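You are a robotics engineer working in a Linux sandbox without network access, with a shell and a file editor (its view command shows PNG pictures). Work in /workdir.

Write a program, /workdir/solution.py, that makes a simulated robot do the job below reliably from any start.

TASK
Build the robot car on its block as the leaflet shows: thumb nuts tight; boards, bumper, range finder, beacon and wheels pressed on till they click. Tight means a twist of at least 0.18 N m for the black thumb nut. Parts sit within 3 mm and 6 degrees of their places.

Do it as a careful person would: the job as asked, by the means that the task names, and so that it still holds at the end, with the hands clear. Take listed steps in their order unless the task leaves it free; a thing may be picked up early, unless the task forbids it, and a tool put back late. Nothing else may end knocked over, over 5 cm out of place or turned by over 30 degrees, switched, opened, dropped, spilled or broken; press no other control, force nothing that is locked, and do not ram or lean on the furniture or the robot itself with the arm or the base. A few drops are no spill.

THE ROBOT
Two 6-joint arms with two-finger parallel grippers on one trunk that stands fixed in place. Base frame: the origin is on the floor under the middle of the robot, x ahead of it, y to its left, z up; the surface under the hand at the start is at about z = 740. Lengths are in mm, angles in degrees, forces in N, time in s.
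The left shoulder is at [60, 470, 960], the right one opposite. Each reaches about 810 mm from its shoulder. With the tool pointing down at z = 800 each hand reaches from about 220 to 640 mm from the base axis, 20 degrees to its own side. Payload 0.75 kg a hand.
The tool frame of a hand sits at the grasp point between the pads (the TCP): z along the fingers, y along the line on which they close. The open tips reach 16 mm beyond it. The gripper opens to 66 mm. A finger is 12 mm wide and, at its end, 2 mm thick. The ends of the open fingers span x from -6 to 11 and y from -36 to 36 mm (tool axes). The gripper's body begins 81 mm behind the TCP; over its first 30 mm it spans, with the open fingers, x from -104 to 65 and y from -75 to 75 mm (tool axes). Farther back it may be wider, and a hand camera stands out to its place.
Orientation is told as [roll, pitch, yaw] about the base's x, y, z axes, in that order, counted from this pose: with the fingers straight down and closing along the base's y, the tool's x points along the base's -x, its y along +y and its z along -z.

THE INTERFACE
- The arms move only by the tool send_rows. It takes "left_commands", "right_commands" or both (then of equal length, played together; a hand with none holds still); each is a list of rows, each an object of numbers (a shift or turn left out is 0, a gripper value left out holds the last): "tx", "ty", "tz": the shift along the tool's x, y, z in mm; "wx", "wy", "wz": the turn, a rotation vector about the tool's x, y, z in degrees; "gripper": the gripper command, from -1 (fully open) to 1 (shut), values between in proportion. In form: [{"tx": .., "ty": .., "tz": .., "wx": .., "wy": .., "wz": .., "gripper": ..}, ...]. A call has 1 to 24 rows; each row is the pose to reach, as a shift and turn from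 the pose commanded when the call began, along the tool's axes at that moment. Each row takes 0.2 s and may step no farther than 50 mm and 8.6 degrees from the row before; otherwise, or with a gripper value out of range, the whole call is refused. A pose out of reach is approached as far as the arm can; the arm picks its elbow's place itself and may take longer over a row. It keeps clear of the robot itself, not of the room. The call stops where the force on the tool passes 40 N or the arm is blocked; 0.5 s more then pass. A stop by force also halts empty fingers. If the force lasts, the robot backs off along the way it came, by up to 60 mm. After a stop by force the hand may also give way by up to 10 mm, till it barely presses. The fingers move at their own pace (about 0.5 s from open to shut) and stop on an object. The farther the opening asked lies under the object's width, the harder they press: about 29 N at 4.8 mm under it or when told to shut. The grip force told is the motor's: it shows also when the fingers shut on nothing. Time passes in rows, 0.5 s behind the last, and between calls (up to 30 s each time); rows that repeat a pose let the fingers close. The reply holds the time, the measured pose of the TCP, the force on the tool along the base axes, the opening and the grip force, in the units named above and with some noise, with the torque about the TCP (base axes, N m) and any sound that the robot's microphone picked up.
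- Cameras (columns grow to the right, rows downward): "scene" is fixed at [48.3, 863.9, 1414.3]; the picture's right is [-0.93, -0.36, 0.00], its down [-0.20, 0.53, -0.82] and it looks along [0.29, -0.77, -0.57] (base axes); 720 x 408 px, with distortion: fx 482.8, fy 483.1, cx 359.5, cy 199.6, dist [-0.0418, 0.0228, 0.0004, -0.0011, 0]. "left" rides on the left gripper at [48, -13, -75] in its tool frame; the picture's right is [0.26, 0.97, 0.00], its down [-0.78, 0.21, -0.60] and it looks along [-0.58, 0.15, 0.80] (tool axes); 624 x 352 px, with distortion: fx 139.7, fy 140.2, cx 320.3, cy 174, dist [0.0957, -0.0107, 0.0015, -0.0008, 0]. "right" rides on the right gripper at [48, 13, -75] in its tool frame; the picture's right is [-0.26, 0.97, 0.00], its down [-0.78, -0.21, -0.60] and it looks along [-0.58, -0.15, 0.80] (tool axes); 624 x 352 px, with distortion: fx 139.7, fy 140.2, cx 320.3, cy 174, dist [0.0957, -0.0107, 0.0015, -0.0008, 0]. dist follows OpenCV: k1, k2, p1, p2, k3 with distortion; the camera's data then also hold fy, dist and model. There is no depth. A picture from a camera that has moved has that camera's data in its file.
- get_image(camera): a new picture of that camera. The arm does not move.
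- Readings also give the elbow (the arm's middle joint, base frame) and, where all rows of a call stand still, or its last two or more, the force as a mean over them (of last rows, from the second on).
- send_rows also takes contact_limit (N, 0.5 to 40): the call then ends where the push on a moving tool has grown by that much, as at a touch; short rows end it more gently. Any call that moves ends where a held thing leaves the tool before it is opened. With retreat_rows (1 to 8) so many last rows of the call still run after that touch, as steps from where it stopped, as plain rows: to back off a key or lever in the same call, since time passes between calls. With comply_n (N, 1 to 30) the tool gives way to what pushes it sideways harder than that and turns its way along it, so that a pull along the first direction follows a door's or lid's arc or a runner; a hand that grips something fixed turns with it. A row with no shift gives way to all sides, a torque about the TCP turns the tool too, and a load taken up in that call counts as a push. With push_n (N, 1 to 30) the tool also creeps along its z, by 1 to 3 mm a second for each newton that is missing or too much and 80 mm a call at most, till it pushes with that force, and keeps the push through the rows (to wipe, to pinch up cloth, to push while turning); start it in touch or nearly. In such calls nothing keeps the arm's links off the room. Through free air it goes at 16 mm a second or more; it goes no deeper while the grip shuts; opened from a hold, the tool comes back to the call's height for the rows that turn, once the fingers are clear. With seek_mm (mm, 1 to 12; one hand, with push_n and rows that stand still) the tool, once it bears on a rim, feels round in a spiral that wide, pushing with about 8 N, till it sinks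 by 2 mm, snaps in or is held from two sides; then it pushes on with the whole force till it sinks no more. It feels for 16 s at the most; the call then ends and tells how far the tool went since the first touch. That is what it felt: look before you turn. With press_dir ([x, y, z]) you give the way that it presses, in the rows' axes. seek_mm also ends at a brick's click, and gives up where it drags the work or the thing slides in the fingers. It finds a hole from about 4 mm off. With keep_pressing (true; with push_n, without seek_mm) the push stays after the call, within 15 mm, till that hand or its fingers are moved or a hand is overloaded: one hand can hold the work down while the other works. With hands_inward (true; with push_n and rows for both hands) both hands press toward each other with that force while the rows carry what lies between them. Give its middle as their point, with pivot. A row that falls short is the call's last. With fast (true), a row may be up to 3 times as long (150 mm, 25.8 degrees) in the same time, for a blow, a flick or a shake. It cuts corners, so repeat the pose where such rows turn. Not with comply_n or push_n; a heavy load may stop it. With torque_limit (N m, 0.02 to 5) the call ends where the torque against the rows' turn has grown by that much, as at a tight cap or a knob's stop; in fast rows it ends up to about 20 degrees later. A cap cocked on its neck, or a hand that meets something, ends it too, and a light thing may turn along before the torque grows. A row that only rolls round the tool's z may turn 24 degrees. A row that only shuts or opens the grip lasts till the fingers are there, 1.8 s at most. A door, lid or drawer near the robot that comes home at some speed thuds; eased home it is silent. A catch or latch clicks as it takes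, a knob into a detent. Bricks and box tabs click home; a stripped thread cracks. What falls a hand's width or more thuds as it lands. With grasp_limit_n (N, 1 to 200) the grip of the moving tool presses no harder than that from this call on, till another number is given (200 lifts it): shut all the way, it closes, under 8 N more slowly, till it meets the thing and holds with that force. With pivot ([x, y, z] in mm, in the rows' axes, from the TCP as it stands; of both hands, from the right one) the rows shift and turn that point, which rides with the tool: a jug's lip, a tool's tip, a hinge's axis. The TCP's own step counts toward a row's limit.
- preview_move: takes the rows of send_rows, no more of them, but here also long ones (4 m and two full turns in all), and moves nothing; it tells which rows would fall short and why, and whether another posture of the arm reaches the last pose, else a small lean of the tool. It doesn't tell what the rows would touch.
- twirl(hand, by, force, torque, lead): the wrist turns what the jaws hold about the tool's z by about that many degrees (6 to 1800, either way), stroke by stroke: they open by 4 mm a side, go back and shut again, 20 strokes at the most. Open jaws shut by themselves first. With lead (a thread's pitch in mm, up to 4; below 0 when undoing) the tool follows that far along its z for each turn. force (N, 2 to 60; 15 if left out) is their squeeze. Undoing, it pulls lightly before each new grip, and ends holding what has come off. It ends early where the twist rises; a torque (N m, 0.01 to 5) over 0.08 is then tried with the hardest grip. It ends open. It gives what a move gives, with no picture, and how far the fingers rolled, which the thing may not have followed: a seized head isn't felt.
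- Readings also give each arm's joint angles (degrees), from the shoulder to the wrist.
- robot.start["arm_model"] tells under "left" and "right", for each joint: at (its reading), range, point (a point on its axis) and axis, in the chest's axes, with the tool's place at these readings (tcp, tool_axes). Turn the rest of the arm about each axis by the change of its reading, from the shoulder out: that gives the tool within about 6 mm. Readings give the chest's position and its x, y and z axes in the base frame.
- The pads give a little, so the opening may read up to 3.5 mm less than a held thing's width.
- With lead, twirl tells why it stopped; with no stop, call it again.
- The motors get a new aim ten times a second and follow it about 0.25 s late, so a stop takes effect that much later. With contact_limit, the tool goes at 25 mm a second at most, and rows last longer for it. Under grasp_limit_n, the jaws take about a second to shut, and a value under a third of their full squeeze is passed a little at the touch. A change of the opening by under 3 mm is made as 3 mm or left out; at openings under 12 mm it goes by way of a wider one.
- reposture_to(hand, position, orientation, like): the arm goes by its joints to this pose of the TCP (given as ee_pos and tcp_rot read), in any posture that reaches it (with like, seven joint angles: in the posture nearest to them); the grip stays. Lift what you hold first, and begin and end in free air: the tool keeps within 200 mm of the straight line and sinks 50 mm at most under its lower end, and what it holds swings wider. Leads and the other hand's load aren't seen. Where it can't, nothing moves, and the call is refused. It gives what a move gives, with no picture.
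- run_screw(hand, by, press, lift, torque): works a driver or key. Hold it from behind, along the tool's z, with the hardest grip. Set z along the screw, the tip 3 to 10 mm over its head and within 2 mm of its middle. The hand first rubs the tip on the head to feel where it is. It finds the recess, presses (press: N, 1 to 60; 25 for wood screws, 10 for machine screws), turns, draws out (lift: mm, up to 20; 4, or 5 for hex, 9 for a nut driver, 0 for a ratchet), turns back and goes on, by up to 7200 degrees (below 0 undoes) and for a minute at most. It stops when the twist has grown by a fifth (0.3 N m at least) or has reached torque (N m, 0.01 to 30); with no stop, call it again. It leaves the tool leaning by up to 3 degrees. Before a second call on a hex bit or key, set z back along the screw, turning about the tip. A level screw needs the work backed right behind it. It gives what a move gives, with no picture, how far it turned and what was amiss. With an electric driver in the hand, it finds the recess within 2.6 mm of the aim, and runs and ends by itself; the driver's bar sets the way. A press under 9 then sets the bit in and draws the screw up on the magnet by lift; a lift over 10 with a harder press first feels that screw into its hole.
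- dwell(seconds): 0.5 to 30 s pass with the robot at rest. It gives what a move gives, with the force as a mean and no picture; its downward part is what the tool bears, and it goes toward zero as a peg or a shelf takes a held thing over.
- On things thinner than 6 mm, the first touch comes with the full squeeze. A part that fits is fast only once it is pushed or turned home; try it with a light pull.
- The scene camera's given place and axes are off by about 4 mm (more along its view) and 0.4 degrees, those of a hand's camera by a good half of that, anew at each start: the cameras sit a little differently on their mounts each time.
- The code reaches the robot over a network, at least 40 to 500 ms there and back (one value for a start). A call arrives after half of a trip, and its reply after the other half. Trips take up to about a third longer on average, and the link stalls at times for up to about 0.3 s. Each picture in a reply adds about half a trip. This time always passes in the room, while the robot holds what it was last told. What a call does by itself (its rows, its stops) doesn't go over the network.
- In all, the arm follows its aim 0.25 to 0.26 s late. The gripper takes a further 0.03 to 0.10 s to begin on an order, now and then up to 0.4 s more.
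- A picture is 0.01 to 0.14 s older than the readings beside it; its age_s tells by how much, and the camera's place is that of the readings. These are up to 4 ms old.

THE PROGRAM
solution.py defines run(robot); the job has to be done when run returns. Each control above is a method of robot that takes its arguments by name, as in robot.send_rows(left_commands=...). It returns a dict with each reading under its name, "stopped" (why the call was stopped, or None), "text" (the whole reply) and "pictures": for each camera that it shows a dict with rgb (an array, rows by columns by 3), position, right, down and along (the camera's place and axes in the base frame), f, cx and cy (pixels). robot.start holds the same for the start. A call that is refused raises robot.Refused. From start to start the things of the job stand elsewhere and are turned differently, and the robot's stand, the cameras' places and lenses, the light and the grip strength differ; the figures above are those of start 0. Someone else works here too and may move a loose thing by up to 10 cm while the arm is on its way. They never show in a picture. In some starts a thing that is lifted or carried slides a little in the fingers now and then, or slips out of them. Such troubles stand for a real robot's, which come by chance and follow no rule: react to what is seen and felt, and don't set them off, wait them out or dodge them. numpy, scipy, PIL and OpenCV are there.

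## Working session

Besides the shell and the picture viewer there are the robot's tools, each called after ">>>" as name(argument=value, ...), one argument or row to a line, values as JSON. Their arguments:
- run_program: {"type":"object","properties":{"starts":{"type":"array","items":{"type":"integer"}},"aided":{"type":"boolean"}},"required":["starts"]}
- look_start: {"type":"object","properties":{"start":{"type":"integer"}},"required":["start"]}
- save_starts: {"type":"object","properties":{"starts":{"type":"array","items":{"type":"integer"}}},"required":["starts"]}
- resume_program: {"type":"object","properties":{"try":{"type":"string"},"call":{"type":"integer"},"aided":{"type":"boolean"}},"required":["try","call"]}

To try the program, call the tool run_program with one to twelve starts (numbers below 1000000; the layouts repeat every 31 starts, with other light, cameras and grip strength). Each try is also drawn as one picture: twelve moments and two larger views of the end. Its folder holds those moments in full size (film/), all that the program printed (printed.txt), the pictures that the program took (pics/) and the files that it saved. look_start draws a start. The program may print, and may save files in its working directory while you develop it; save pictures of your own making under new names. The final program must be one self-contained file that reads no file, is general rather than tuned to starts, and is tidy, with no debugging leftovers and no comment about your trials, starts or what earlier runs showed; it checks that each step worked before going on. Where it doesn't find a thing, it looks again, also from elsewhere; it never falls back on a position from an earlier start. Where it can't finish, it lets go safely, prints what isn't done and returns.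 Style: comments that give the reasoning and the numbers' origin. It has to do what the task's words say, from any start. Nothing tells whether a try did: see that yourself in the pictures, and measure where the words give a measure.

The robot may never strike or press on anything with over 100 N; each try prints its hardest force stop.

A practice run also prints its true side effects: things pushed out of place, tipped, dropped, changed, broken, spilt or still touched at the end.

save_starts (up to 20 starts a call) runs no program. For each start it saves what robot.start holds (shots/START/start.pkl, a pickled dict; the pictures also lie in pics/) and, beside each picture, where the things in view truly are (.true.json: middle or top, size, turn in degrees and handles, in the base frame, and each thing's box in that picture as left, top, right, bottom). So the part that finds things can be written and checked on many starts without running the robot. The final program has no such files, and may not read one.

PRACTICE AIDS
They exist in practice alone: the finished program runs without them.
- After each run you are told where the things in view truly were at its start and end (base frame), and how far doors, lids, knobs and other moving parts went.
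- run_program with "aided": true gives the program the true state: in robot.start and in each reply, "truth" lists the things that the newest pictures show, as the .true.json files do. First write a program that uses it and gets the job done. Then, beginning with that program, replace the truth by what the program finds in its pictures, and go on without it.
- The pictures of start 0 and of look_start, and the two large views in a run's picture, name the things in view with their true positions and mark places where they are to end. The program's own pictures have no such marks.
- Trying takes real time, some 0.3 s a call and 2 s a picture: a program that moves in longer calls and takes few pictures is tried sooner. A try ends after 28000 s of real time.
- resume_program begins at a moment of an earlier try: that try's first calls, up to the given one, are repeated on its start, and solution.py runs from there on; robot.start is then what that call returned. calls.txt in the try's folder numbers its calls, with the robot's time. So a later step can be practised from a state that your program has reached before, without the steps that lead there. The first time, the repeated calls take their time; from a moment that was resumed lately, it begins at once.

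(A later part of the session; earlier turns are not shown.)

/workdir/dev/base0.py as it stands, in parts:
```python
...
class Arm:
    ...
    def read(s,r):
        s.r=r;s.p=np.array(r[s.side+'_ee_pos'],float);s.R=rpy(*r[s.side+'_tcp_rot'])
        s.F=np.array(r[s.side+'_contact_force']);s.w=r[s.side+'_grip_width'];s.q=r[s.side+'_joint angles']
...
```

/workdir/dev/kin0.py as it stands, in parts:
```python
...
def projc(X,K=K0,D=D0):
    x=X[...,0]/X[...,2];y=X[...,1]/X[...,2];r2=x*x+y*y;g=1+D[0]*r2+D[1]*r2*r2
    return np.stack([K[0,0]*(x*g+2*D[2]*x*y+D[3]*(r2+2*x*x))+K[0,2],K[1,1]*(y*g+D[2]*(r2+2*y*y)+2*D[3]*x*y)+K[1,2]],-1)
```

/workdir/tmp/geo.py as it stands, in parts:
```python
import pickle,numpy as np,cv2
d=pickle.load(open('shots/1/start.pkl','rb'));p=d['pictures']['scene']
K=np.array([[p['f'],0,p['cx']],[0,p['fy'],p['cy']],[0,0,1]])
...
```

```bash
cd /workdir; ls runs/004_start1 runs/004_start1/*/ | head -80; grep -v "^\['drive" runs/004_start1/printed.txt | cut -c1-260 | head -120
```

```text
runs/004_start1:
calls.txt
film
film.png
leaf00.pkl
leaf01.pkl
leaf02.pkl
leaf03.pkl
leaf10.pkl
leaf11.pkl
leaf12.pkl
leaf13.pkl
leaf20.pkl
leaf21.pkl
leaf22.pkl
leaf23.pkl
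pics
printed.txt
scene.pkl
solution.py

runs/004_start1/film/:
00_0s.png
01_6s.png
02_12s.png
03_18s.png
04_24s.png
05_30s.png
06_41s.png
07_46s.png
08_52s.png
09_58s.png
10_60s.png
11_60s.png

runs/004_start1/pics/:
000_left.json
000_left.png
000_right.json
000_right.png
000_scene.json
000_scene.png
006_left.json
006_left.png
011_left.json
011_left.png
015_left.json
015_left.png
020_left.json
020_left.png
024_left.json
024_left.png
033_right.json
033_right.png
038_right.json
038_right.png
043_right.json
043_right.png
047_right.json
047_right.png
052_right.json
052_right.png
057_right.json
057_right.png
062_right.json
062_right.png
066_scene.json
066_scene.png
cmd right [ 337. -380. 1050.] err [ 3.5  1.8 -0.8] [ 0.4  0.3 -0.1] F [10.   3.1  1.9] q [17.8, -12.0, 0.0, 105.2, 0.5, 87.0, 17.9] t 2.2 None []
cmd left [ 560.  170. 1020.] err [-1.3  1.4 -1.1] [-0.1  0.8  0.4] F [-6.8  4.1  0.1] q [34.4, 18.6, 0.0, 83.7, -17.4, 35.7, 25.2] t 4.3 None []
cmd left [ 726.   198.8 1052.1] err [-1.6 -0.2 -3.9] [-0.5  0.8 -0.1] F [-10.7   5.3   1.9] q [28.7, 40.7, 0.0, 62.1, -94.9, 23.9, 118.2] t 6.4 None []
cmd left [ 776.   173.8 1022.1] err [-0.5 -3.7 -5.3] [-0.5  0.8 -0.4] F [-14.6   9.9   4.8] q [28.6, 61.3, 0.0, 28.9, -67.3, 25.6, 87.9] t 7.8 None []
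   ik [ 28.6  61.2  29.2 -67.7  25.5  88.4]
cmd left [ 726.   198.8 1052.1] err [  2.9  -1.4 -19.2] [-0.4  1.6  0.2] F [15.7 -8.9 -3.5] q [28.6, 42.7, 0.0, 60.9, -94.8, 24.1, 118.4] t 8.8 None []
cmd left [ 649.4  183.2 1036.8] err [  0.5  -1.5 -11.6] [ 0.2  1.3 -0.1] F [-6.   5.  -3.4] q [39.2, 39.6, 0.0, 59.7, -67.4, 53.9, 61.9] t 10.6 None []
cmd left [ 699.4  158.2 1006.8] err [ 1.  -1.1 -2.4] [-0.3  0.6 -0. ] F [-19.2  15.5  -1.1] q [37.9, 58.9, 0.0, 27.5, -59.9, 58.2, 48.3] t 11.9 None []
   ik [ 37.9  58.8  27.7 -60.   58.1  48.5]
cmd left [ 649.4  183.2 1036.8] err [  3.6  -1.6 -14.8] [0.2 1.6 0.4] F [ 16.  -13.3  -1.1] q [39.0, 40.7, 0.0, 58.2, -66.9, 54.4, 61.4] t 13.0 None []
cmd left [711.5 195.4 938.1] err [-1.3  0.9 -3.7] [-0.2  0.6  0.3] F [-11.6   7.    3. ] q [27.2, 45.2, 0.0, 63.0, -50.4, 20.7, 44.4] t 14.3 None []
cmd left [761.5 170.4 908.1] err [ 0.4 -2.7 -2.2] [-0.3  0.9 -0.1] F [-20.   12.9   2.6] q [27.2, 66.7, 0.0, 26.3, -29.4, 32.4, 21.3] t 15.7 None []
   ik [ 27.2  66.8  26.2 -29.4  32.4  21.4]
cmd left [711.5 195.4 938.1] err [ 29.1 -15.  -61. ] [0.8 3.7 0.7] F [-12.1   7.1   3.8] q [27.2, 59.8, 0.0, 44.1, -37.8, 26.2, 31.5] t 16.8 stopped in row 2 (left hand): the force on the tool passed its limit at 40 N (the readings are from after the stop); th
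time: 16.8
left_ee_pos: [740.6, 180.4, 877.1]
left_tcp_rot: [20.2, -53.9, -32.7]
left_contact_force: [-12.1, 7.1, 3.8]
left_wrist_torque: [0.03, -0.03, -0.07]
left_grip_width: 66.0
left_grip_force: 0.1
left_joint angles: [27.2, 59.8, 0.0, 44.1, -37.8, 26.2, 31.5]
left_elbow: [317.1, 338.1, 1060.1]
right_ee_pos: [338.1, -378.8, 1049.2]
right_tcp_rot: [0.4, 0.6, -0.1]
right_contact_force: [3.7, 0.8, 2.2]
right_wrist_torque: [-0.04, 0.29, 0.02]
right_grip_width: 66.0
right_grip_force: 0.0
right_joint angles: [17.8, -12.2, 0.0, 105.5, 0.6, 87.2, 17.8]
right_elbow: [55.1, -471.9, 1266.0]
left joints allow a turn about the tool's z of: [200.0, -140.0]
chest position: [-0.0, 0.1, 960.0]
chest axes: [[1.0, 0.0001, 0.0], [-0.0001, 1.0, 0.0], [0.0, 0.0, 1.0]]
stops so far: 1, the hardest at 40 N
stopped in row 2 (left hand): the force on the tool passed its limit at 40 N (the readings are from after the stop); the commanded pose is now the measured one
cmd left [652.6 124.  908.5] err [  0.5  -1.5 -17.4] [ 0.5  0.9 -0.2] F [ 16.3 -11.9  -4.5] q [31.8, 46.3, 0.0, 62.7, -11.7, 24.5, 14.3] t 18.0 None []
cmd left [702.6  99.  878.5] err [-1.4  0.  -0.7] [-0.1  0.4  0. ] F [-23.1  13.6   0.2] q [31.2, 63.3, 0.0, 32.4, -7.3, 36.8, 9.5] t 19.4 None []
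   ik [31.2 63.2 32.6 -7.4 36.7  9.7]
cmd left [652.6 124.  908.5] err [  0.9  -0.2 -16.5] [0.4 1.3 0.1] F [18.  -9.6 -3.2] q [31.6, 46.2, 0.0, 62.4, -11.2, 25.2, 14.2] t 20.4 None []
cmd left [629.2  70.7 907.5] err [-0.7 -0.  -1.6] [-0.2  0.2 -0. ] F [-7.3  7.4  1.8] q [38.9, 46.2, 0.0, 62.6, -35.0, 23.9, 37.7] t 21.6 None []
cmd left [679.2  45.7 877.5] err [ 0.5 -0.3 -1.1] [-0.2  0.2  0.1] F [-19.   16.6   2. ] q [37.7, 66.5, 0.0, 28.7, -22.1, 35.5, 22.8] t 22.9 None []
   ik [ 37.7  66.4  28.9 -22.1  35.4  22.9]
cmd left [629.2  70.7 907.5] err [  2.3  -1.2 -16.9] [0.3 1.1 0.4] F [ 14.9 -13.2  -4.9] q [38.9, 48.5, 0.0, 60.9, -34.7, 24.5, 37.7] t 24.0 None []
cmd left [ 560.  170. 1020.] err [ 3.7 -1.7 -9.7] [-0.2  0.5 -0.2] F [11.9 -7.6 -0.1] q [34.2, 19.9, 0.0, 83.5, -17.2, 34.1, 24.7] t 25.5 None []
cmd left [ 330.  380. 1050.] err [ 3.2 -1.  -4.4] [-0.6 -0.3 -0.2] F [ 9.  -3.4  2.8] q [18.1, -13.7, 0.0, 107.5, 0.5, 85.7, 17.8] t 27.7 None []
cmd right [ 560. -170. 1020.] err [ 0.2 -2.4 -3.8] [-0.5  1.5 -0.2] F [-10.5  -7.5  -1.1] q [34.1, 19.1, 0.0, 82.9, -16.4, 36.6, 23.8] t 29.9 None []
cmd right [ 647.5  -82.3 1007.5] err [ 1.1  0.1 -6. ] [-0.5  1.  -0.5] F [-13.5  -5.2   2.1] q [24.2, 43.8, 0.0, 61.9, 85.8, 34.5, -95.0] t 31.8 None []
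cmd right [697.5 -57.3 977.5] err [ 5.4  0.3 -5.5] [-0.1  0.8 -0.5] F [-17.6  -6.3   3.4] q [24.2, 66.8, 0.0, 23.2, 65.7, 38.4, -70.0] t 33.2 None []
   ik [ 24.2  66.6  23.7  66.   38.2 -70.3]
cmd right [ 647.5  -82.3 1007.5] err [ 33.2  16.3 -71.1] [-2.2  3.5  0.2] F [-15.5  -5.6   2.2] q [24.2, 58.7, 0.0, 44.2, 77.3, 35.8, -85.4] t 34.4 stopped in row 2 (right hand): the force on the tool passed its limit at 40 N (the readings are from after the s
time: 34.4
left_ee_pos: [331.4, 379.7, 1045.1]
left_tcp_rot: [-0.6, -0.1, -0.2]
left_contact_force: [0.9, -0.6, 1.1]
left_wrist_torque: [0.14, 0.24, 0.02]
left_grip_width: 66.0
left_grip_force: 0.0
left_joint angles: [18.0, -13.9, 0.0, 107.8, 0.6, 85.8, 17.7]
left_elbow: [46.9, 474.1, 1266.0]
right_ee_pos: [680.7, -66.0, 936.4]
right_tcp_rot: [6.3, -72.0, 54.4]
right_contact_force: [-15.5, -5.6, 2.2]
right_wrist_torque: [-0.01, -0.08, -0.33]
right_grip_width: 66.0
right_grip_force: 0.1
right_joint angles: [24.2, 58.7, 0.0, 44.2, 77.3, 35.8, -85.4]
right_elbow: [322.1, -351.9, 1064.9]
right joints allow a turn about the tool's z of: [260.0, -90.0]
chest position: [-0.0, 0.1, 960.0]
chest axes: [[1.0, 0.0, 0.0], [0.0, 1.0, 0.0], [0.0, 0.0, 1.0]]
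stops so far: 2, the hardest at 40 N
stopped in row 2 (right hand): the force on the tool passed its limit at 40 N (the readings are from after the stop); the commanded pose is now the measured one
cmd right [ 674.9 -162.6 1007.3] err [  1.9  -0.1 -15.6] [-0.4  0.7  0.2] F [21.3  4.3 -5.1] q [17.1, 41.1, 0.0, 66.9, 83.6, 34.5, -90.0] t 35.7 None []
cmd right [ 724.9 -137.6  977.3] err [ 1.3  0.2 -0.7] [-0.1 -0.4 -0.2] F [-21.1  -5.3   1.4] q [18.1, 56.3, 0.0, 41.5, 70.8, 35.2, -74.1] t 37.1 None []
   ik [ 18.1  56.3  41.5  70.9  35.2 -74.1]
cmd right [ 674.9 -162.6 1007.3] err [  3.5   3.4 -14.9] [-0.3  0.5  0.4] F [18.3  5.1 -3.3] q [17.4, 41.6, 0.0, 65.9, 83.3, 34.4, -89.5] t 38.1 None []
cmd right [590.5  30.7 958.4] err [-2.6  2.  -0.5] [-0.3 -0.5  0.7] F [ -9.1 -10.    4.2] q [38.7, 48.1, 0.0, 63.3, 109.8, 19.2, -109.6] t 39.9 None []
cmd right [640.5  55.7 928.4] err [ 2.4 -0.2  0.2] [-0.3 -0.6 -0. ] F [-11.8  -4.8   7.9] q [37.4, 68.9, 0.0, 27.9, 67.8, 20.2, -65.5] t 41.3 None []
   ik [ 37.4  68.8  28.1  68.1  20.2 -65.6]
cmd right [590.5  30.7 958.4] err [ 22.8   7.1 -76.7] [-3.7  2.   0.8] F [-8.6 -7.2  6.5] q [37.6, 60.7, 0.0, 50.9, 96.2, 18.9, -96.8] t 42.5 stopped in row 2 (right hand): the force on the tool passed its limit at 40 N (the readings are from after the stop); 
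time: 42.5
left_ee_pos: [331.4, 379.7, 1044.9]
left_tcp_rot: [-0.7, -0.1, -0.2]
left_contact_force: [0.6, -0.8, 0.9]
left_wrist_torque: [0.11, 0.15, 0.05]
left_grip_width: 66.0
left_grip_force: 0.0
left_joint angles: [18.0, -13.9, 0.0, 107.9, 0.6, 85.8, 17.7]
left_elbow: [46.9, 474.1, 1266.0]
right_ee_pos: [613.3, 37.8, 881.7]
right_tcp_rot: [18.4, -70.7, 38.1]
right_contact_force: [-8.6, -7.2, 6.5]
right_wrist_torque: [0.02, 0.14, 0.31]
right_grip_width: 66.0
right_grip_force: 0.0
right_joint angles: [37.6, 60.7, 0.0, 50.9, 96.2, 18.9, -96.8]
right_elbow: [290.1, -292.1, 1055.2]
right joints allow a turn about the tool's z of: [270.0, -80.0]
chest position: [-0.0, 0.0, 960.0]
chest axes: [[1.0, -0.0001, 0.0], [0.0001, 1.0, 0.0], [0.0, 0.0, 1.0]]
stops so far: 3, the hardest at 40 N
stopped in row 2 (right hand): the force on the tool passed its limit at 40 N (the readings are from after the stop); the commanded pose is now the measured one
cmd right [ 578.3 -103.9  927.8] err [  1.1  -2.3 -20.9] [-1.1  1.4 -0.5] F [ 4.1  1.7 -8.2] q [20.4, 48.5, 0.0, 63.0, 68.1, 59.6, -104.3] t 44.1 None []
cmd right [628.3 -78.9 897.8] err [ 3.6  0.3 -1.4] [-0.6 -0.6  0.1] F [-22.3  -8.8   1.8] q [21.1, 68.7, 0.0, 25.5, 60.7, 66.1, -88.7] t 45.4 None []
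   ik [ 21.1  68.7  25.5  60.7  66.2 -88.6]
cmd right [ 578.3 -103.9  927.8] err [  0.8   3.9 -16.1] [-1.1  0.4  0.7] F [19.5  7.2 -4.9] q [20.9, 49.0, 0.0, 61.2, 67.4, 60.3, -104.0] t 46.5 None []
cmd right [ 650.  -149.2  938.8] err [-18.6  12.5 -18.8] [-2.5  0.  21.3] F [10.4  6.8 -7.7] q [29.3, 36.7, 0.0, 84.8, 147.3, 6.1, -153.1] t 48.7 None []
cmd right [ 700.  -124.2  908.8] err [-33.   27.1  -5.7] [-2.  -1.2 20.6] F [-5.9 -9.3  7.3] q [31.3, 47.5, 0.0, 68.4, 137.2, 1.2, -141.8] t 50.4 None []
   ik [  31.3   47.5   68.4  140.5    1.2 -145. ]
cmd right [ 650.  -149.2  938.8] err [-19.8  14.  -19.1] [-2.7  0.2 21.1] F [11.2  8.8 -5.4] q [29.6, 36.6, 0.0, 84.8, 150.8, 5.5, -156.6] t 51.5 None []
cmd right [608.7 -39.3 911.6] err [-24.2 -47.1  -9.3] [-4.2 -4.6 21.2] F [ 9.1  8.2 -6.7] q [36.1, 36.3, 0.0, 85.8, 161.8, 0.6, -161.7] t 52.7 None []
cmd right [658.7 -14.3 881.6] err [-32.5 -33.6   7.5] [-3.9 -5.7 20.9] F [-11.3 -13.3   3.1] q [37.0, 47.8, 0.0, 67.1, 170.9, -5.7, -170.3] t 54.1 None []
   ik [37.  47.7 67.3 -9.3  5.6  9.9]
cmd right [608.7 -39.3 911.6] err [-20.3 -46.3  -8.4] [-4.4 -4.6 21. ] F [12.5 11.5 -5.3] q [36.1, 36.8, 0.0, 84.6, 167.3, -0.3, -167.2] t 55.1 None []
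cmd right [ 625.7 -197.6  907.7] err [-23.4  74.3  -8.6] [  4.9 -15.4  26.9] F [ 0.6  0.  -8.5] q [32.8, 35.8, 0.0, 84.2, 174.9, -6.7, -174.9] t 56.2 None []
cmd right [ 675.7 -172.6  877.7] err [-34.4  98.6  26.5] [  5.4 -17.1  27.2] F [-13.9 -12.5   0.9] q [34.9, 46.5, 0.0, 63.9, 171.5, -14.9, -170.7] t 57.6 None []
   ik [34.9 46.5 63.9 -8.9 14.8  9.7]
cmd right [ 625.7 -197.6  907.7] err [-20.   77.   -3.6] [  5.5 -15.8  26.8] F [12.6 11.1 -4.6] q [32.8, 36.0, 0.0, 83.1, 175.5, -7.1, -175.0] t 58.6 None []
cmd right [ 560. -170. 1020.] err [  36.5   47.3 -109.6] [ 4.5 -8.5 12.4] F [14.1  8.9 -5.3] q [33.0, 33.8, 0.0, 86.2, 176.2, -5.5, -175.6] t 59.4 None []
```

```bash
cd /workdir; cat > tmp/t.py <<'E'
exec(open('dev/base0.py').read());exec(open('dev/kin0.py').read())
from PIL import Image
bl=np.array([731,198,741.]);br=np.array([653.6,-214.4,741]);ex=(br-bl)/420;ey=np.array([0.483,-0.09,0.871]);n=np.cross(ex,ey)
def rect(p,c,w,h,s):
    a,b=np.meshgrid(np.arange(-w/2,w/2,1/s),np.arange(h/2,-h/2,-1/s))
    X=c+a[...,None]*ex+b[...,None]*ey;Rc=np.array([p['right'],p['down'],p['along']]).T
    uv=projc((X-p['position'])@Rc).astype(np.float32)
    return cv2.remap(p['rgb'],uv[...,0],uv[...,1],cv2.INTER_LANCZOS4)
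rows=[]
for row in range(3):
    o=[]
    for c in range(4):
        p=pickle.load(open(f'runs/004_start1/leaf{row}{c}.pkl','rb'))
        o.append(rect(p,bl+ex*(58+101*c)+ey*(212-83*row),124,110,4))
    rows.append(np.hstack(o))
Image.fromarray(np.vstack(rows)).save('tmp/a.png')
E
python3 tmp/t.py
```

```text
(no output)
```

View /workdir/tmp/a.png

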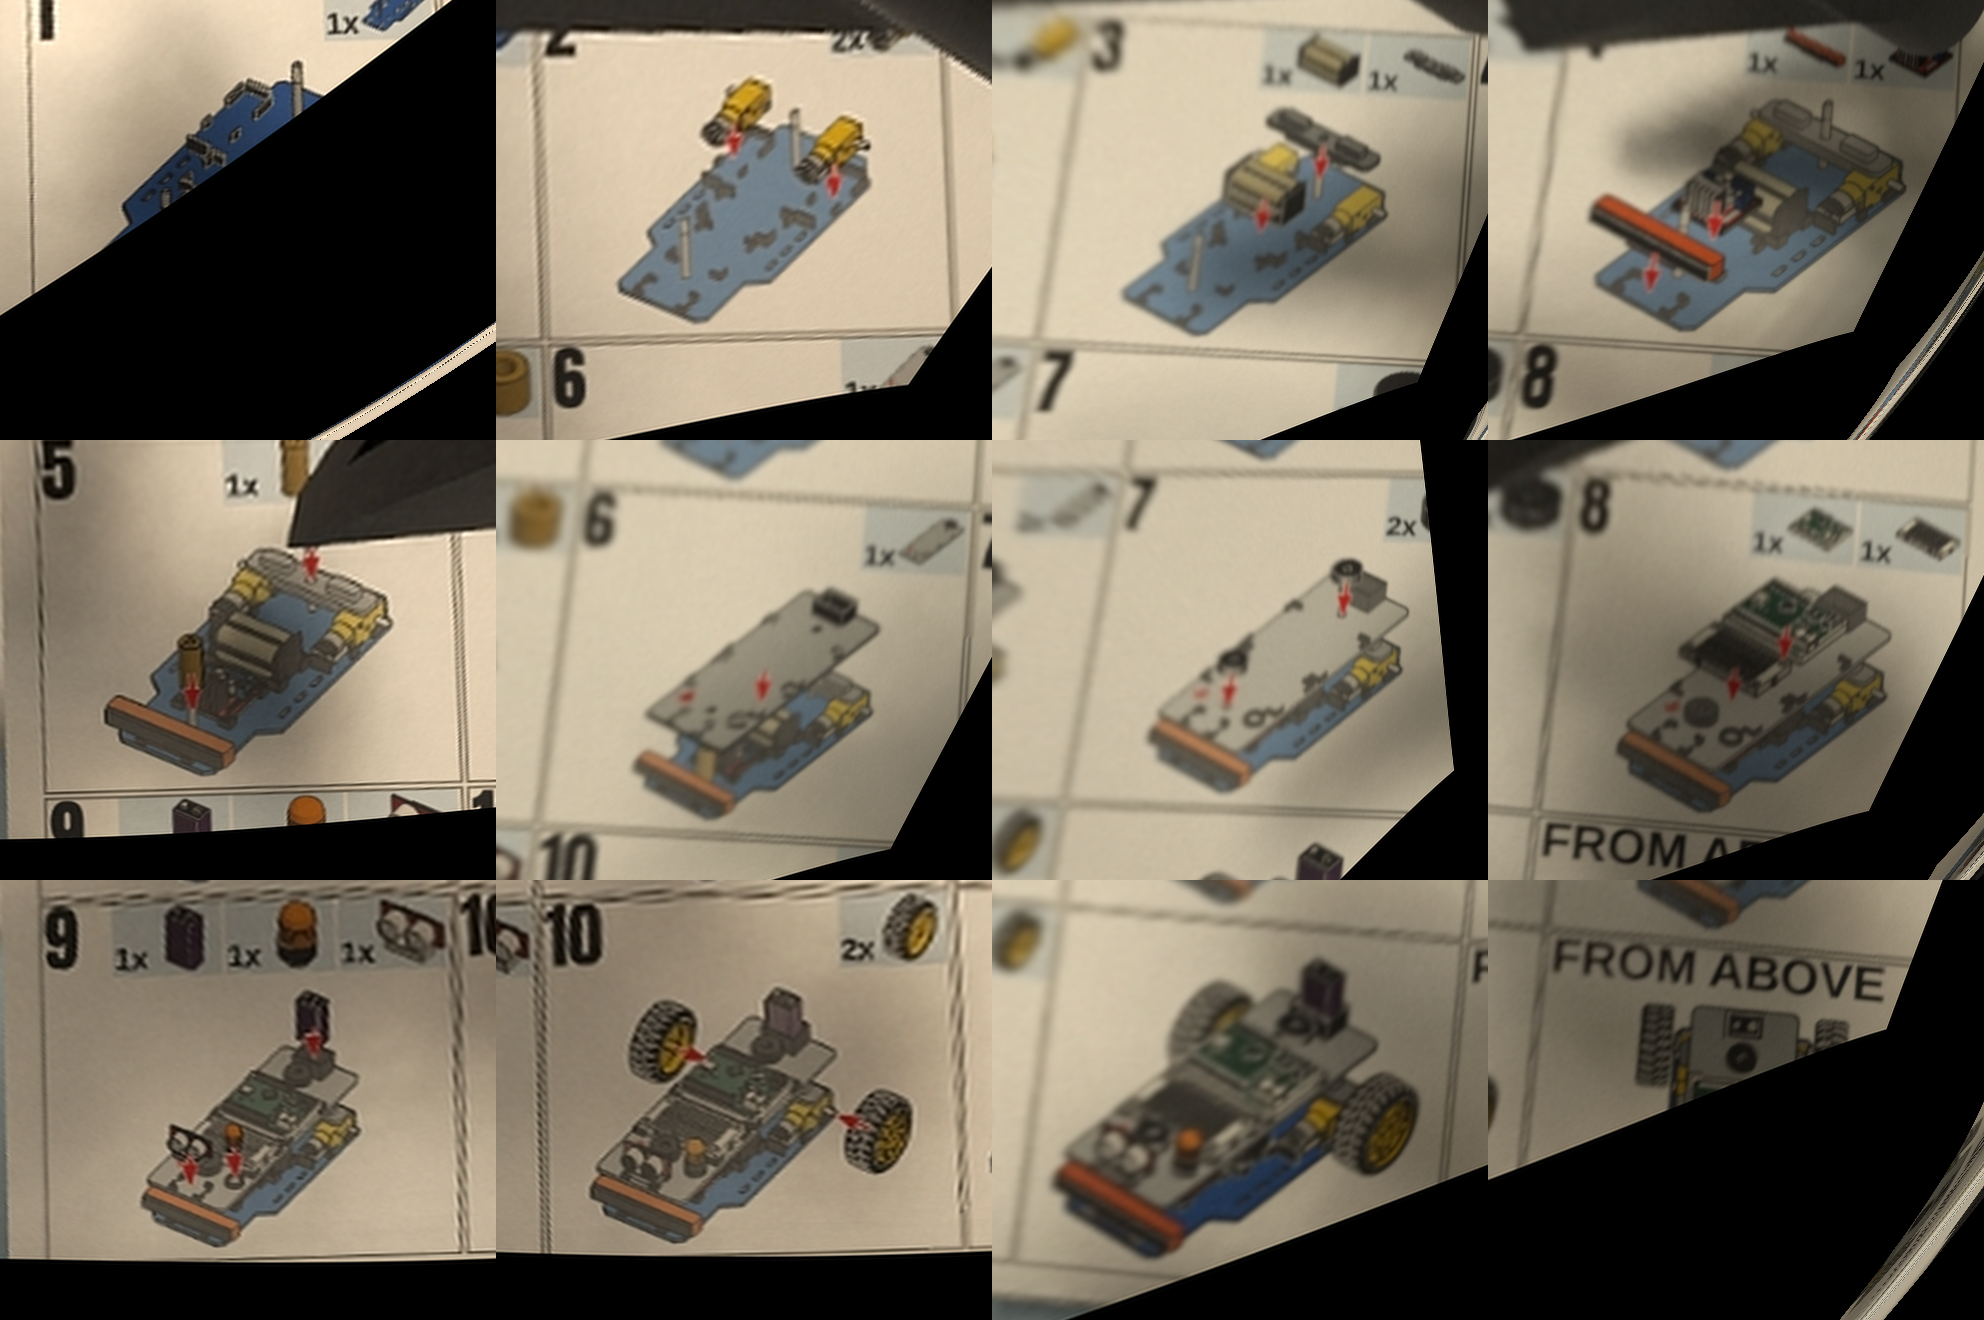

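```bash
cd /workdir
cat > dev/base.py <<'E'
import numpy as np, cv2, pickle, json, os, time, sys
from scipy.spatial.transform import Rotation as Rot
np.set_printoptions(suppress=True,linewidth=200,precision=2)
R0=np.diag([-1.,1.,-1.])
def rpy(r,p,y): return Rot.from_euler('xyz',[r,p,y],degrees=True).as_matrix()@R0
def rv(v): return cv2.Rodrigues(np.radians(np.array(v,float)))[0]
def vr(R): return Rot.from_matrix(R).as_rotvec(degrees=True)
def Rz(a): return rv([0,0,a])
SHOULDER={'left':np.array([60.,470.,960.]),'right':np.array([60.,-470.,960.])}
L1,L2,L3,BEND=305.85,300.0,199.7,np.radians(11.23)
def ik(side,p,R):
    sg=-1 if side=='left' else 1
    w=np.array(p)-L3*R[:,2]-SHOULDER[side]
    az=np.arctan2(w[1],w[0]);r=np.hypot(w[0],w[1]);d=np.linalg.norm(w)
    e=np.arccos(np.clip((d*d-L1*L1-L2*L2)/(2*L1*L2),-1,1))
    a=np.arctan2(r,w[2])-np.arctan2(L2*np.sin(e),L1+L2*np.cos(e))
    M=(rv([0,0,np.degrees(az)])@rv([0,np.degrees(a+e),0])).T@R@np.diag([1.,1,1])
    q6=np.arccos(np.clip(M[2,2],-1,1));q5=np.arctan2(M[1,2],M[0,2]);q7=np.arctan2(M[2,1],-M[2,0])
    return np.degrees([sg*az,a-BEND,e+BEND,sg*q5,q6,sg*q7]),d
def fk(side,q):
    sg=-1 if side=='left' else 1
    A=Rz(sg*q[0]);B=A@rv([0,q[1]+np.degrees(BEND),0]);C=A@rv([0,q[1]+q[2],0]);R=C@Rz(sg*q[3])@rv([0,q[4],0])@Rz(sg*q[5])
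    return SHOULDER[side]+L1*B[:,2]+L2*C[:,2]+L3*R[:,2],R
CAM={'left':(np.array([47.4,-12.6,-75.9]),np.array([[0.257,0.966,0],[-0.776,0.206,-0.597],[-0.577,0.153,0.802]]).T),
     'right':(np.array([47.6,12.7,-74.5]),np.array([[-0.256,0.967,0],[-0.776,-0.205,-0.597],[-0.577,-0.152,0.802]]).T)}
K0=np.array([[139.7,0,320.3],[0,140.2,174],[0,0,1]]);D0=np.array([0.0957,-0.0107,0.0015,-0.0008,0])
def projc(X,K=K0,D=D0):
    x=X[...,0]/X[...,2];y=X[...,1]/X[...,2];r2=x*x+y*y;g=1+D[0]*r2+D[1]*r2*r2
    return np.stack([K[0,0]*(x*g+2*D[2]*x*y+D[3]*(r2+2*x*x))+K[0,2],K[1,1]*(y*g+D[2]*(r2+2*y*y)+2*D[3]*x*y)+K[1,2]],-1)
def camR(p):
    u,_,v=np.linalg.svd(np.array([p['right'],p['down'],p['along']]).T);return u@v
def camK(p): return np.array([[p['f'],0,p['cx']],[0,p['fy'],p['cy']],[0,0,1]])
def lean(az,tilt,spin=0):
    "tool leaning by tilt toward azimuth az; spin about the tool z"
    return Rz(az)@rv([0,-tilt,0])@R0@Rz(spin)
QV=np.array([7,4.5,8,12,12,16.])
MOVES=[]
class Arm:
    def __init__(s,robot,side):
        s.robot=robot;s.side=side;s.read(robot.start);s.cp=s.p.copy();s.cR=s.R.copy()
    def read(s,r):
        s.r=r;s.p=np.array(r[s.side+'_ee_pos'],float);s.R=rpy(*r[s.side+'_tcp_rot'])
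        s.F=np.array(r[s.side+'_contact_force']);s.w=r[s.side+'_grip_width'];s.q=np.delete(r[s.side+'_joint angles'],2)
    def play(s,poses,grip=None,**kw):
        for i in range(0,len(poses),24):
            rows=[]
            for p,R in poses[i:i+24]:
                row=dict(zip(('tx','ty','tz','wx','wy','wz'),map(float,np.r_[s.cR.T@(p-s.cp),vr(s.cR.T@R)])))
                if grip is not None: row['gripper']=grip
                rows.append(row)
            r=s.robot.send_rows(**{s.side+'_commands':rows},**kw)
            s.cp,s.cR=p.copy(),R.copy();s.read(r)
            MOVES.append(dict(side=s.side,cp=s.cp,cR=s.cR,p=s.p,R=s.R,q=s.q,F=s.F,t=r['time'],stopped=r['stopped']))
            if r['stopped']:
                print('STOP',s.side,r['stopped'],s.p,s.F);s.cp=s.p.copy();s.cR=s.R.copy();break
        return r
    def timed(s,path,speed):
        u=np.linspace(0,1,21);P=[path(a) for a in u];Q=np.array([ik(s.side,*x)[0] for x in P])
        c=[max(np.linalg.norm(P[i+1][0]-P[i][0])/48,np.linalg.norm(vr(P[i][1].T@P[i+1][1]))/8.2,np.max(np.abs(Q[i+1]-Q[i])/QV))+1e-6 for i in range(20)]
        T=np.r_[0,np.cumsum(c)]/speed;n=int(np.ceil(T[-1]+min(2.5,T[-1]*1.5)))
        w=np.minimum(1,np.minimum(np.arange(1,n+1),np.arange(n,0,-1))/3.)
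        return [path(np.interp(a,T/T[-1],u)) for a in np.cumsum(w)/w.sum()]
    def go(s,p,R,speed=1,hold=0,**kw):
        q0=ik(s.side,s.cp,s.cR)[0];q1,d=ik(s.side,p,R)
        assert d<605,d
        P=s.timed(lambda a:fk(s.side,q0+(q1-q0)*a),speed*0.9)
        return s.play(P+P[-1:]*hold,**kw)
    def line(s,p,R=None,speed=1,hold=0,**kw):
        R=s.cR if R is None else R
        p0,Ra=s.cp.copy(),s.cR.copy();w=vr(R@Ra.T);p=np.array(p,float)
        P=s.timed(lambda a:(p0+(p-p0)*a,rv(w*a)@Ra),speed*0.9)
        return s.play(P+P[-1:]*hold,**kw)
    def pic(s,name,cam=None):
        cam=cam or s.side
        r=s.robot.get_image(camera=cam);p=dict(r['pictures'][cam]);p['tcp']=(s.p,s.R,s.q,s.w);p['side']=cam
        p['name']=name;p['truth']=r.get('truth');p['cp']=s.cp.copy();p['cR']=s.cR.copy();p['nmove']=len(MOVES)
        pickle.dump(p,open(name+'.pkl','wb'))
        return p
def things(t): return t['things'] if isinstance(t,dict) else t
E
cat > tmp/t.py <<'E'
exec(open('dev/base.py').read())
for side,p,r in (('left',[740.6,180.4,877.1],[20.2,-53.9,-32.7]),('right',[680.7,-66,936.4],[6.3,-72,54.4]),('left',[365.6,200.8,1040.4],[.5,.7,-.2])):
    q,d=ik(side,p,rpy(*r));P,R=fk(side,q);print(q,P-p,vr(R@rpy(*r).T))
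p=pickle.load(open('runs/004_start1/leaf20.pkl','rb'));print(p['reply'].keys(),p['reply']['text'][:300]);print(type(p['reply']['truth']),things(p['reply']['truth'])[:3])
E
python3 tmp/t.py; echo "expect 27.2 59.8 44.1 -37.8 26.2 31.5 / 24.2 58.7 44.2 77.3 35.8 -85.4"
```

```text
[ 27.26  59.76  44.15 -38.04  26.18  31.75] [-0.  0.  0.] [0. 0. 0.]
[ 24.22  58.69  44.26  77.3   35.76 -85.38] [ 0. -0.  0.] [ 0.  0. -0.]
[41.34  9.91 81.09  0.08 89.86 41.13] [-0.  0.  0.] [-0. -0.  0.]
dict_keys(['stopped', 'text', 'taken', 'truth']) taken
<class 'list'> [{'name': 'drive motor', 'centre': [597.0, 78.0, 751.0], 'size': [22.0, 65.0, 36.0], 'yaw': 173.0, 'tilt': 90, 'foot_top_z': [740.0, 762.0]}, {'name': 'drive motor', 'centre': [595.0, -166.0, 751.0], 'size': [22.0, 65.0, 36.0], 'yaw': -10.0, 'tilt': 90, 'foot_top_z': [740.0, 762.0]}, {'name': 'motor clamp', 'centre': [421.0, 56.0, 749.0], 'size': [102.0, 22.0, 18.0], 'yaw': -70.0, 'tilt': 0, 'foot_top_z': [740.0, 758.0]}]
expect 27.2 59.8 44.1 -37.8 26.2 31.5 / 24.2 58.7 44.2 77.3 35.8 -85.4
```

```bash
cd /workdir; cat >> dev/base.py <<'E'
def reach_pose(side,p,spin=0,tilt=0,dmax=585):
    az=np.degrees(np.arctan2(*(np.array(p)-SHOULDER[side])[1::-1]))
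    while ik(side,p,lean(az,tilt))[1]>dmax and tilt<70: tilt+=1
    return lean(az,tilt,spin),az,tilt
E
cat dev/base.py > solution.py; cat >> solution.py <<'E'
def run(robot):
    A={'left':Arm(robot,'left'),'right':Arm(robot,'right')}
    T=things(robot.start['truth']);print(len(T))
    T=[t for t in T if t['name'] not in('range finder','beacon')]+[dict(name='range finder',centre=[480,-195,749],foot_top_z=[740,759]),dict(name='beacon',centre=[424,-328,749],foot_top_z=[740,758])]
    def park(side): sg=1 if side=='left' else -1; A[side].go([260,430*sg,1000],rpy(0,0,0))
    park('right');t0=time.time()
    for side in A:
        a=A[side]
        for i,t in enumerate(T):
            c=np.array(t['centre'],float)
            if (c[1]>-20)!=(side=='left'): continue
            nm=t['name'].replace(' ','')+str(i)
            for k,(spin,off,tl) in enumerate(((0,45,0),(80,-45,0),(-80,-45,0),(0,-70,35))):
                R,az,tilt=reach_pose(side,c+[0,0,60],spin,tl)
                u=-R[:,0].copy();u[2]=0;u/=np.linalg.norm(u)
                p=c+u*off;p[2]=max(t['foot_top_z'][1]+30,790)+(20 if tl else 0)
                for o in T:
                    if np.hypot(*(np.array(o['centre'])-p)[:2])<90+(60 if 'deck' in o['name'] else 0): p[2]=max(p[2],o['foot_top_z'][1]+35)
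                if 330<p[0]<700 and -170<p[1]<60: p[2]=max(p[2],880)
                R,az,tilt=reach_pose(side,p,spin,tl)
                if tilt>45 or p[0]>700: continue
                if tilt>20 and spin: p[2]+=25;R,az,tilt=reach_pose(side,p,spin,tl)
                up=p.copy();up[2]=max(890,p[2]+5);Ru=reach_pose(side,up,spin,tilt)[0]
                a.go(up,Ru);a.line(p,R,hold=2);a.pic(f'{nm}_{k}');a.line(up,Ru)
        if side=='right':
            for k,(x,y,z,spin,tl) in enumerate([(430,-58,880,-45,0),(480,-58,880,-45,0),(530,-58,880,-45,0),(580,-58,880,-45,0),(630,-58,885,-45,0),(660,-58,890,-45,0),(500,-140,830,0,30),(570,-140,840,0,30),(420,-140,830,0,30),(330,-58,830,-45,20),(500,-20,880,60,0),(600,-20,890,60,0)]):
                p=np.array([x,y,z],float);R=reach_pose(side,p,-spin,tl)[0];up=p.copy();up[2]=900;Ru=reach_pose(side,up,-spin,tl)[0]
                a.go(up,Ru);a.line(p,R,hold=2);a.pic(f'chassis_{k}');a.line(up,Ru)
            for k,(p,az,tl) in enumerate((([665,-165,850],10,50),([672,-150,865],20,45),([650,-70,860],20,50))):
                R=lean(az,tl);a.go(np.array(p)+[-30,0,40],R);a.line(p,R,hold=2);a.pic(f'leafz_{k}');a.line(np.array(p)+[-30,0,40],R)
        else:
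            for k,(x,y,z,spin,tl) in enumerate([(500,30,840,0,30),(570,30,850,0,30),(420,10,830,0,30),(480,-58,885,45,0),(560,-58,885,45,0)]):
                p=np.array([x,y,z],float);R=reach_pose(side,p,-spin,tl)[0];up=p.copy();up[2]=900;Ru=reach_pose(side,up,-spin,tl)[0]
                a.go(up,Ru);a.line(p,R,hold=2);a.pic(f'chassisL_{k}');a.line(up,Ru)
        park(side)
    A['left'].pic('scene',cam='scene')
    pickle.dump(MOVES,open('moves.pkl','wb'));print(time.time()-t0,MOVES[-1]['t'])
E
```

```text
(no output)
```

>>> run_program(
  starts=[1],
  aided=true,
)

```text
start 1: the program ran to its end; ended at 838 s after 406 calls; force stops 0; side effects: none; picture: runs/005_start1/film.png
truly, at the start (base frame, mm): drive motor middle [597.0, 78.0, 751.0], turned 173.0 degrees; drive motor middle [595.0, -166.0, 751.0], turned -10.0 degrees; motor clamp middle [421.0, 56.0, 749.0], turned -70.0 degrees; cell pack middle [320.0, 140.0, 755.0], turned 15.0 degrees; short spacer middle [264.0, 2.0, 746.0], turned 125.0 degrees; long spacer middle [532.0, -205.0, 760.0], turned 170.0 degrees; car deck middle [465.0, -426.0, 771.0], turned -91.0 degrees; purple battery middle [361.0, 229.0, 763.0], turned -107.0 degrees; kit wheel middle [592.0, 182.0, 773.0], turned 107.0 degrees; kit wheel middle [595.0, -281.0, 773.0], turned 76.0 degrees; driver board middle [504.0, 198.0, 755.0], turned 19.0 degrees; bumper middle [358.0, -141.0, 751.0], turned -128.0 degrees; black thumb nut middle [521.0, 74.0, 747.0], turned 122.0 degrees; black thumb nut middle [684.0, -313.0, 747.0], turned -119.0 degrees; kit breadboard middle [243.0, -217.0, 745.0], turned 14.0 degrees; controller board middle [503.0, -288.0, 750.0], turned -98.0 degrees
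truly, at the end (base frame, mm): drive motor middle [597.0, 78.0, 751.0], turned 173.0 degrees; drive motor middle [595.0, -166.0, 751.0], turned -10.0 degrees; motor clamp middle [421.0, 56.0, 749.0], turned -70.0 degrees; cell pack middle [320.0, 140.0, 755.0], turned 15.0 degrees; short spacer middle [264.0, 2.0, 746.0], turned 125.0 degrees; long spacer middle [532.0, -205.0, 760.0], turned 170.0 degrees; car deck middle [465.0, -426.0, 771.0], turned -91.0 degrees; purple battery middle [361.0, 229.0, 763.0], turned -107.0 degrees; kit wheel middle [592.0, 182.0, 773.0], turned 107.0 degrees; kit wheel middle [595.0, -281.0, 773.0], turned 76.0 degrees; driver board middle [504.0, 198.0, 755.0], turned 19.0 degrees; bumper middle [358.0, -141.0, 751.0], turned -128.0 degrees; black thumb nut middle [521.0, 74.0, 747.0], turned 122.0 degrees; black thumb nut middle [684.0, -313.0, 747.0], turned -119.0 degrees; kit breadboard middle [243.0, -217.0, 745.0], turned 14.0 degrees; controller board middle [503.0, -288.0, 750.0], turned -98.0 degrees
16
232.44532132148743 837.9
```

```bash
cd /workdir; cat > dev/view.py <<'E'
exec(open('/workdir/dev/base.py').read())
from PIL import Image
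import glob
def load(f): return pickle.load(open(f,'rb'))
def zoom(p,target,half=45,size=360,C=None,Rc=None):
    "virtual pinhole view toward a world point, upright"
    C=p['position'] if C is None else C;Rc=camR(p) if Rc is None else Rc
    z=np.array(target,float)-C;d=np.linalg.norm(z);z/=d
    x=np.cross(z,[0,0,1.]) if abs(z[2])<0.97 else np.cross(z,[1.,0,0]);x/=np.linalg.norm(x);y=np.cross(z,x)
    a=(np.arange(size)-size/2+.5)/size*2*half;A,B=np.meshgrid(a,a)
    X=(z*d+A[...,None]*x+B[...,None]*y)@Rc
    uv=projc(X,camK(p),p['dist']).astype(np.float32);uv[(X[...,2]<1)|(np.hypot(X[...,0],X[...,1])>2.6*X[...,2])]=-10
    return cv2.remap(p['rgb'],uv[...,0],uv[...,1],cv2.INTER_LANCZOS4)
def label(im,t):
    im=np.ascontiguousarray(im);cv2.putText(im,str(t),(3,14),0,0.45,(255,255,0),1);return im
def sheet(ims,cols,fn='/workdir/tmp/a.png',gamma=1):
    h=max(i.shape[0] for i in ims);w=max(i.shape[1] for i in ims);rows=-(-len(ims)//cols);o=np.zeros((rows*h,cols*w,3),np.uint8)
    for k,i in enumerate(ims): o[k//cols*h:k//cols*h+i.shape[0],k%cols*w:k%cols*w+i.shape[1]]=i
    if gamma!=1:o=(255*(o/255.)**gamma).astype(np.uint8)
    Image.fromarray(o).save(fn)
E
cat > tmp/t.py <<'E'
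exec(open('dev/view.py').read())
T=load('shots/1/start.pkl');T=json.load(open('shots/1/pics/000_scene.true.json'))['things']+[dict(name='range finder',centre=[480,-195,749],size=[45]),dict(name='beacon',centre=[424,-328,749],size=[30])]
fs=sorted(glob.glob('runs/005_start1/*.pkl'));print(len(fs))
for out,names in (('a',['drive motor','motor clamp','cell pack','driver board','bumper']),('b',['range finder','beacon','controller board','kit breadboard','kit wheel'])):
  ims=[]
  for n in names:
    k=0
    for f in fs:
        if n.replace(' ','') in f:
            p=load(f);c=min([t for t in T if t['name']==n],key=lambda t:np.linalg.norm(p['position']-t['centre']))
            if k<4: ims.append(label(zoom(p,c['centre'],max(c['size'])*0.5+18,380),p['name']));k+=1
    ims+=[ims[0]*0]*(4-k)
  sheet(ims,4,f'tmp/{out}.png',0.8)
p=load('runs/005_start1/chassis_3.pkl');print([(t['name'],t.get('box')) for t in p['truth']])
print({t['name'] for f in fs if 'moves' not in f for t in load(f)['truth']})
E
python3 tmp/t.py
```

```text
93
[('drive motor', None), ('drive motor', None), ('motor clamp', None), ('cell pack', None), ('short spacer', None), ('long spacer', None), ('car deck', None), ('purple battery', None), ('kit wheel', None), ('kit wheel', None), ('driver board', None), ('bumper', None), ('black thumb nut', None), ('black thumb nut', None), ('kit breadboard', None), ('controller board', None)]
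{'bumper', 'short spacer', 'driver board', 'motor clamp', 'kit breadboard', 'drive motor', 'kit wheel', 'black thumb nut', 'controller board', 'purple battery', 'cell pack', 'long spacer', 'car deck'}
```

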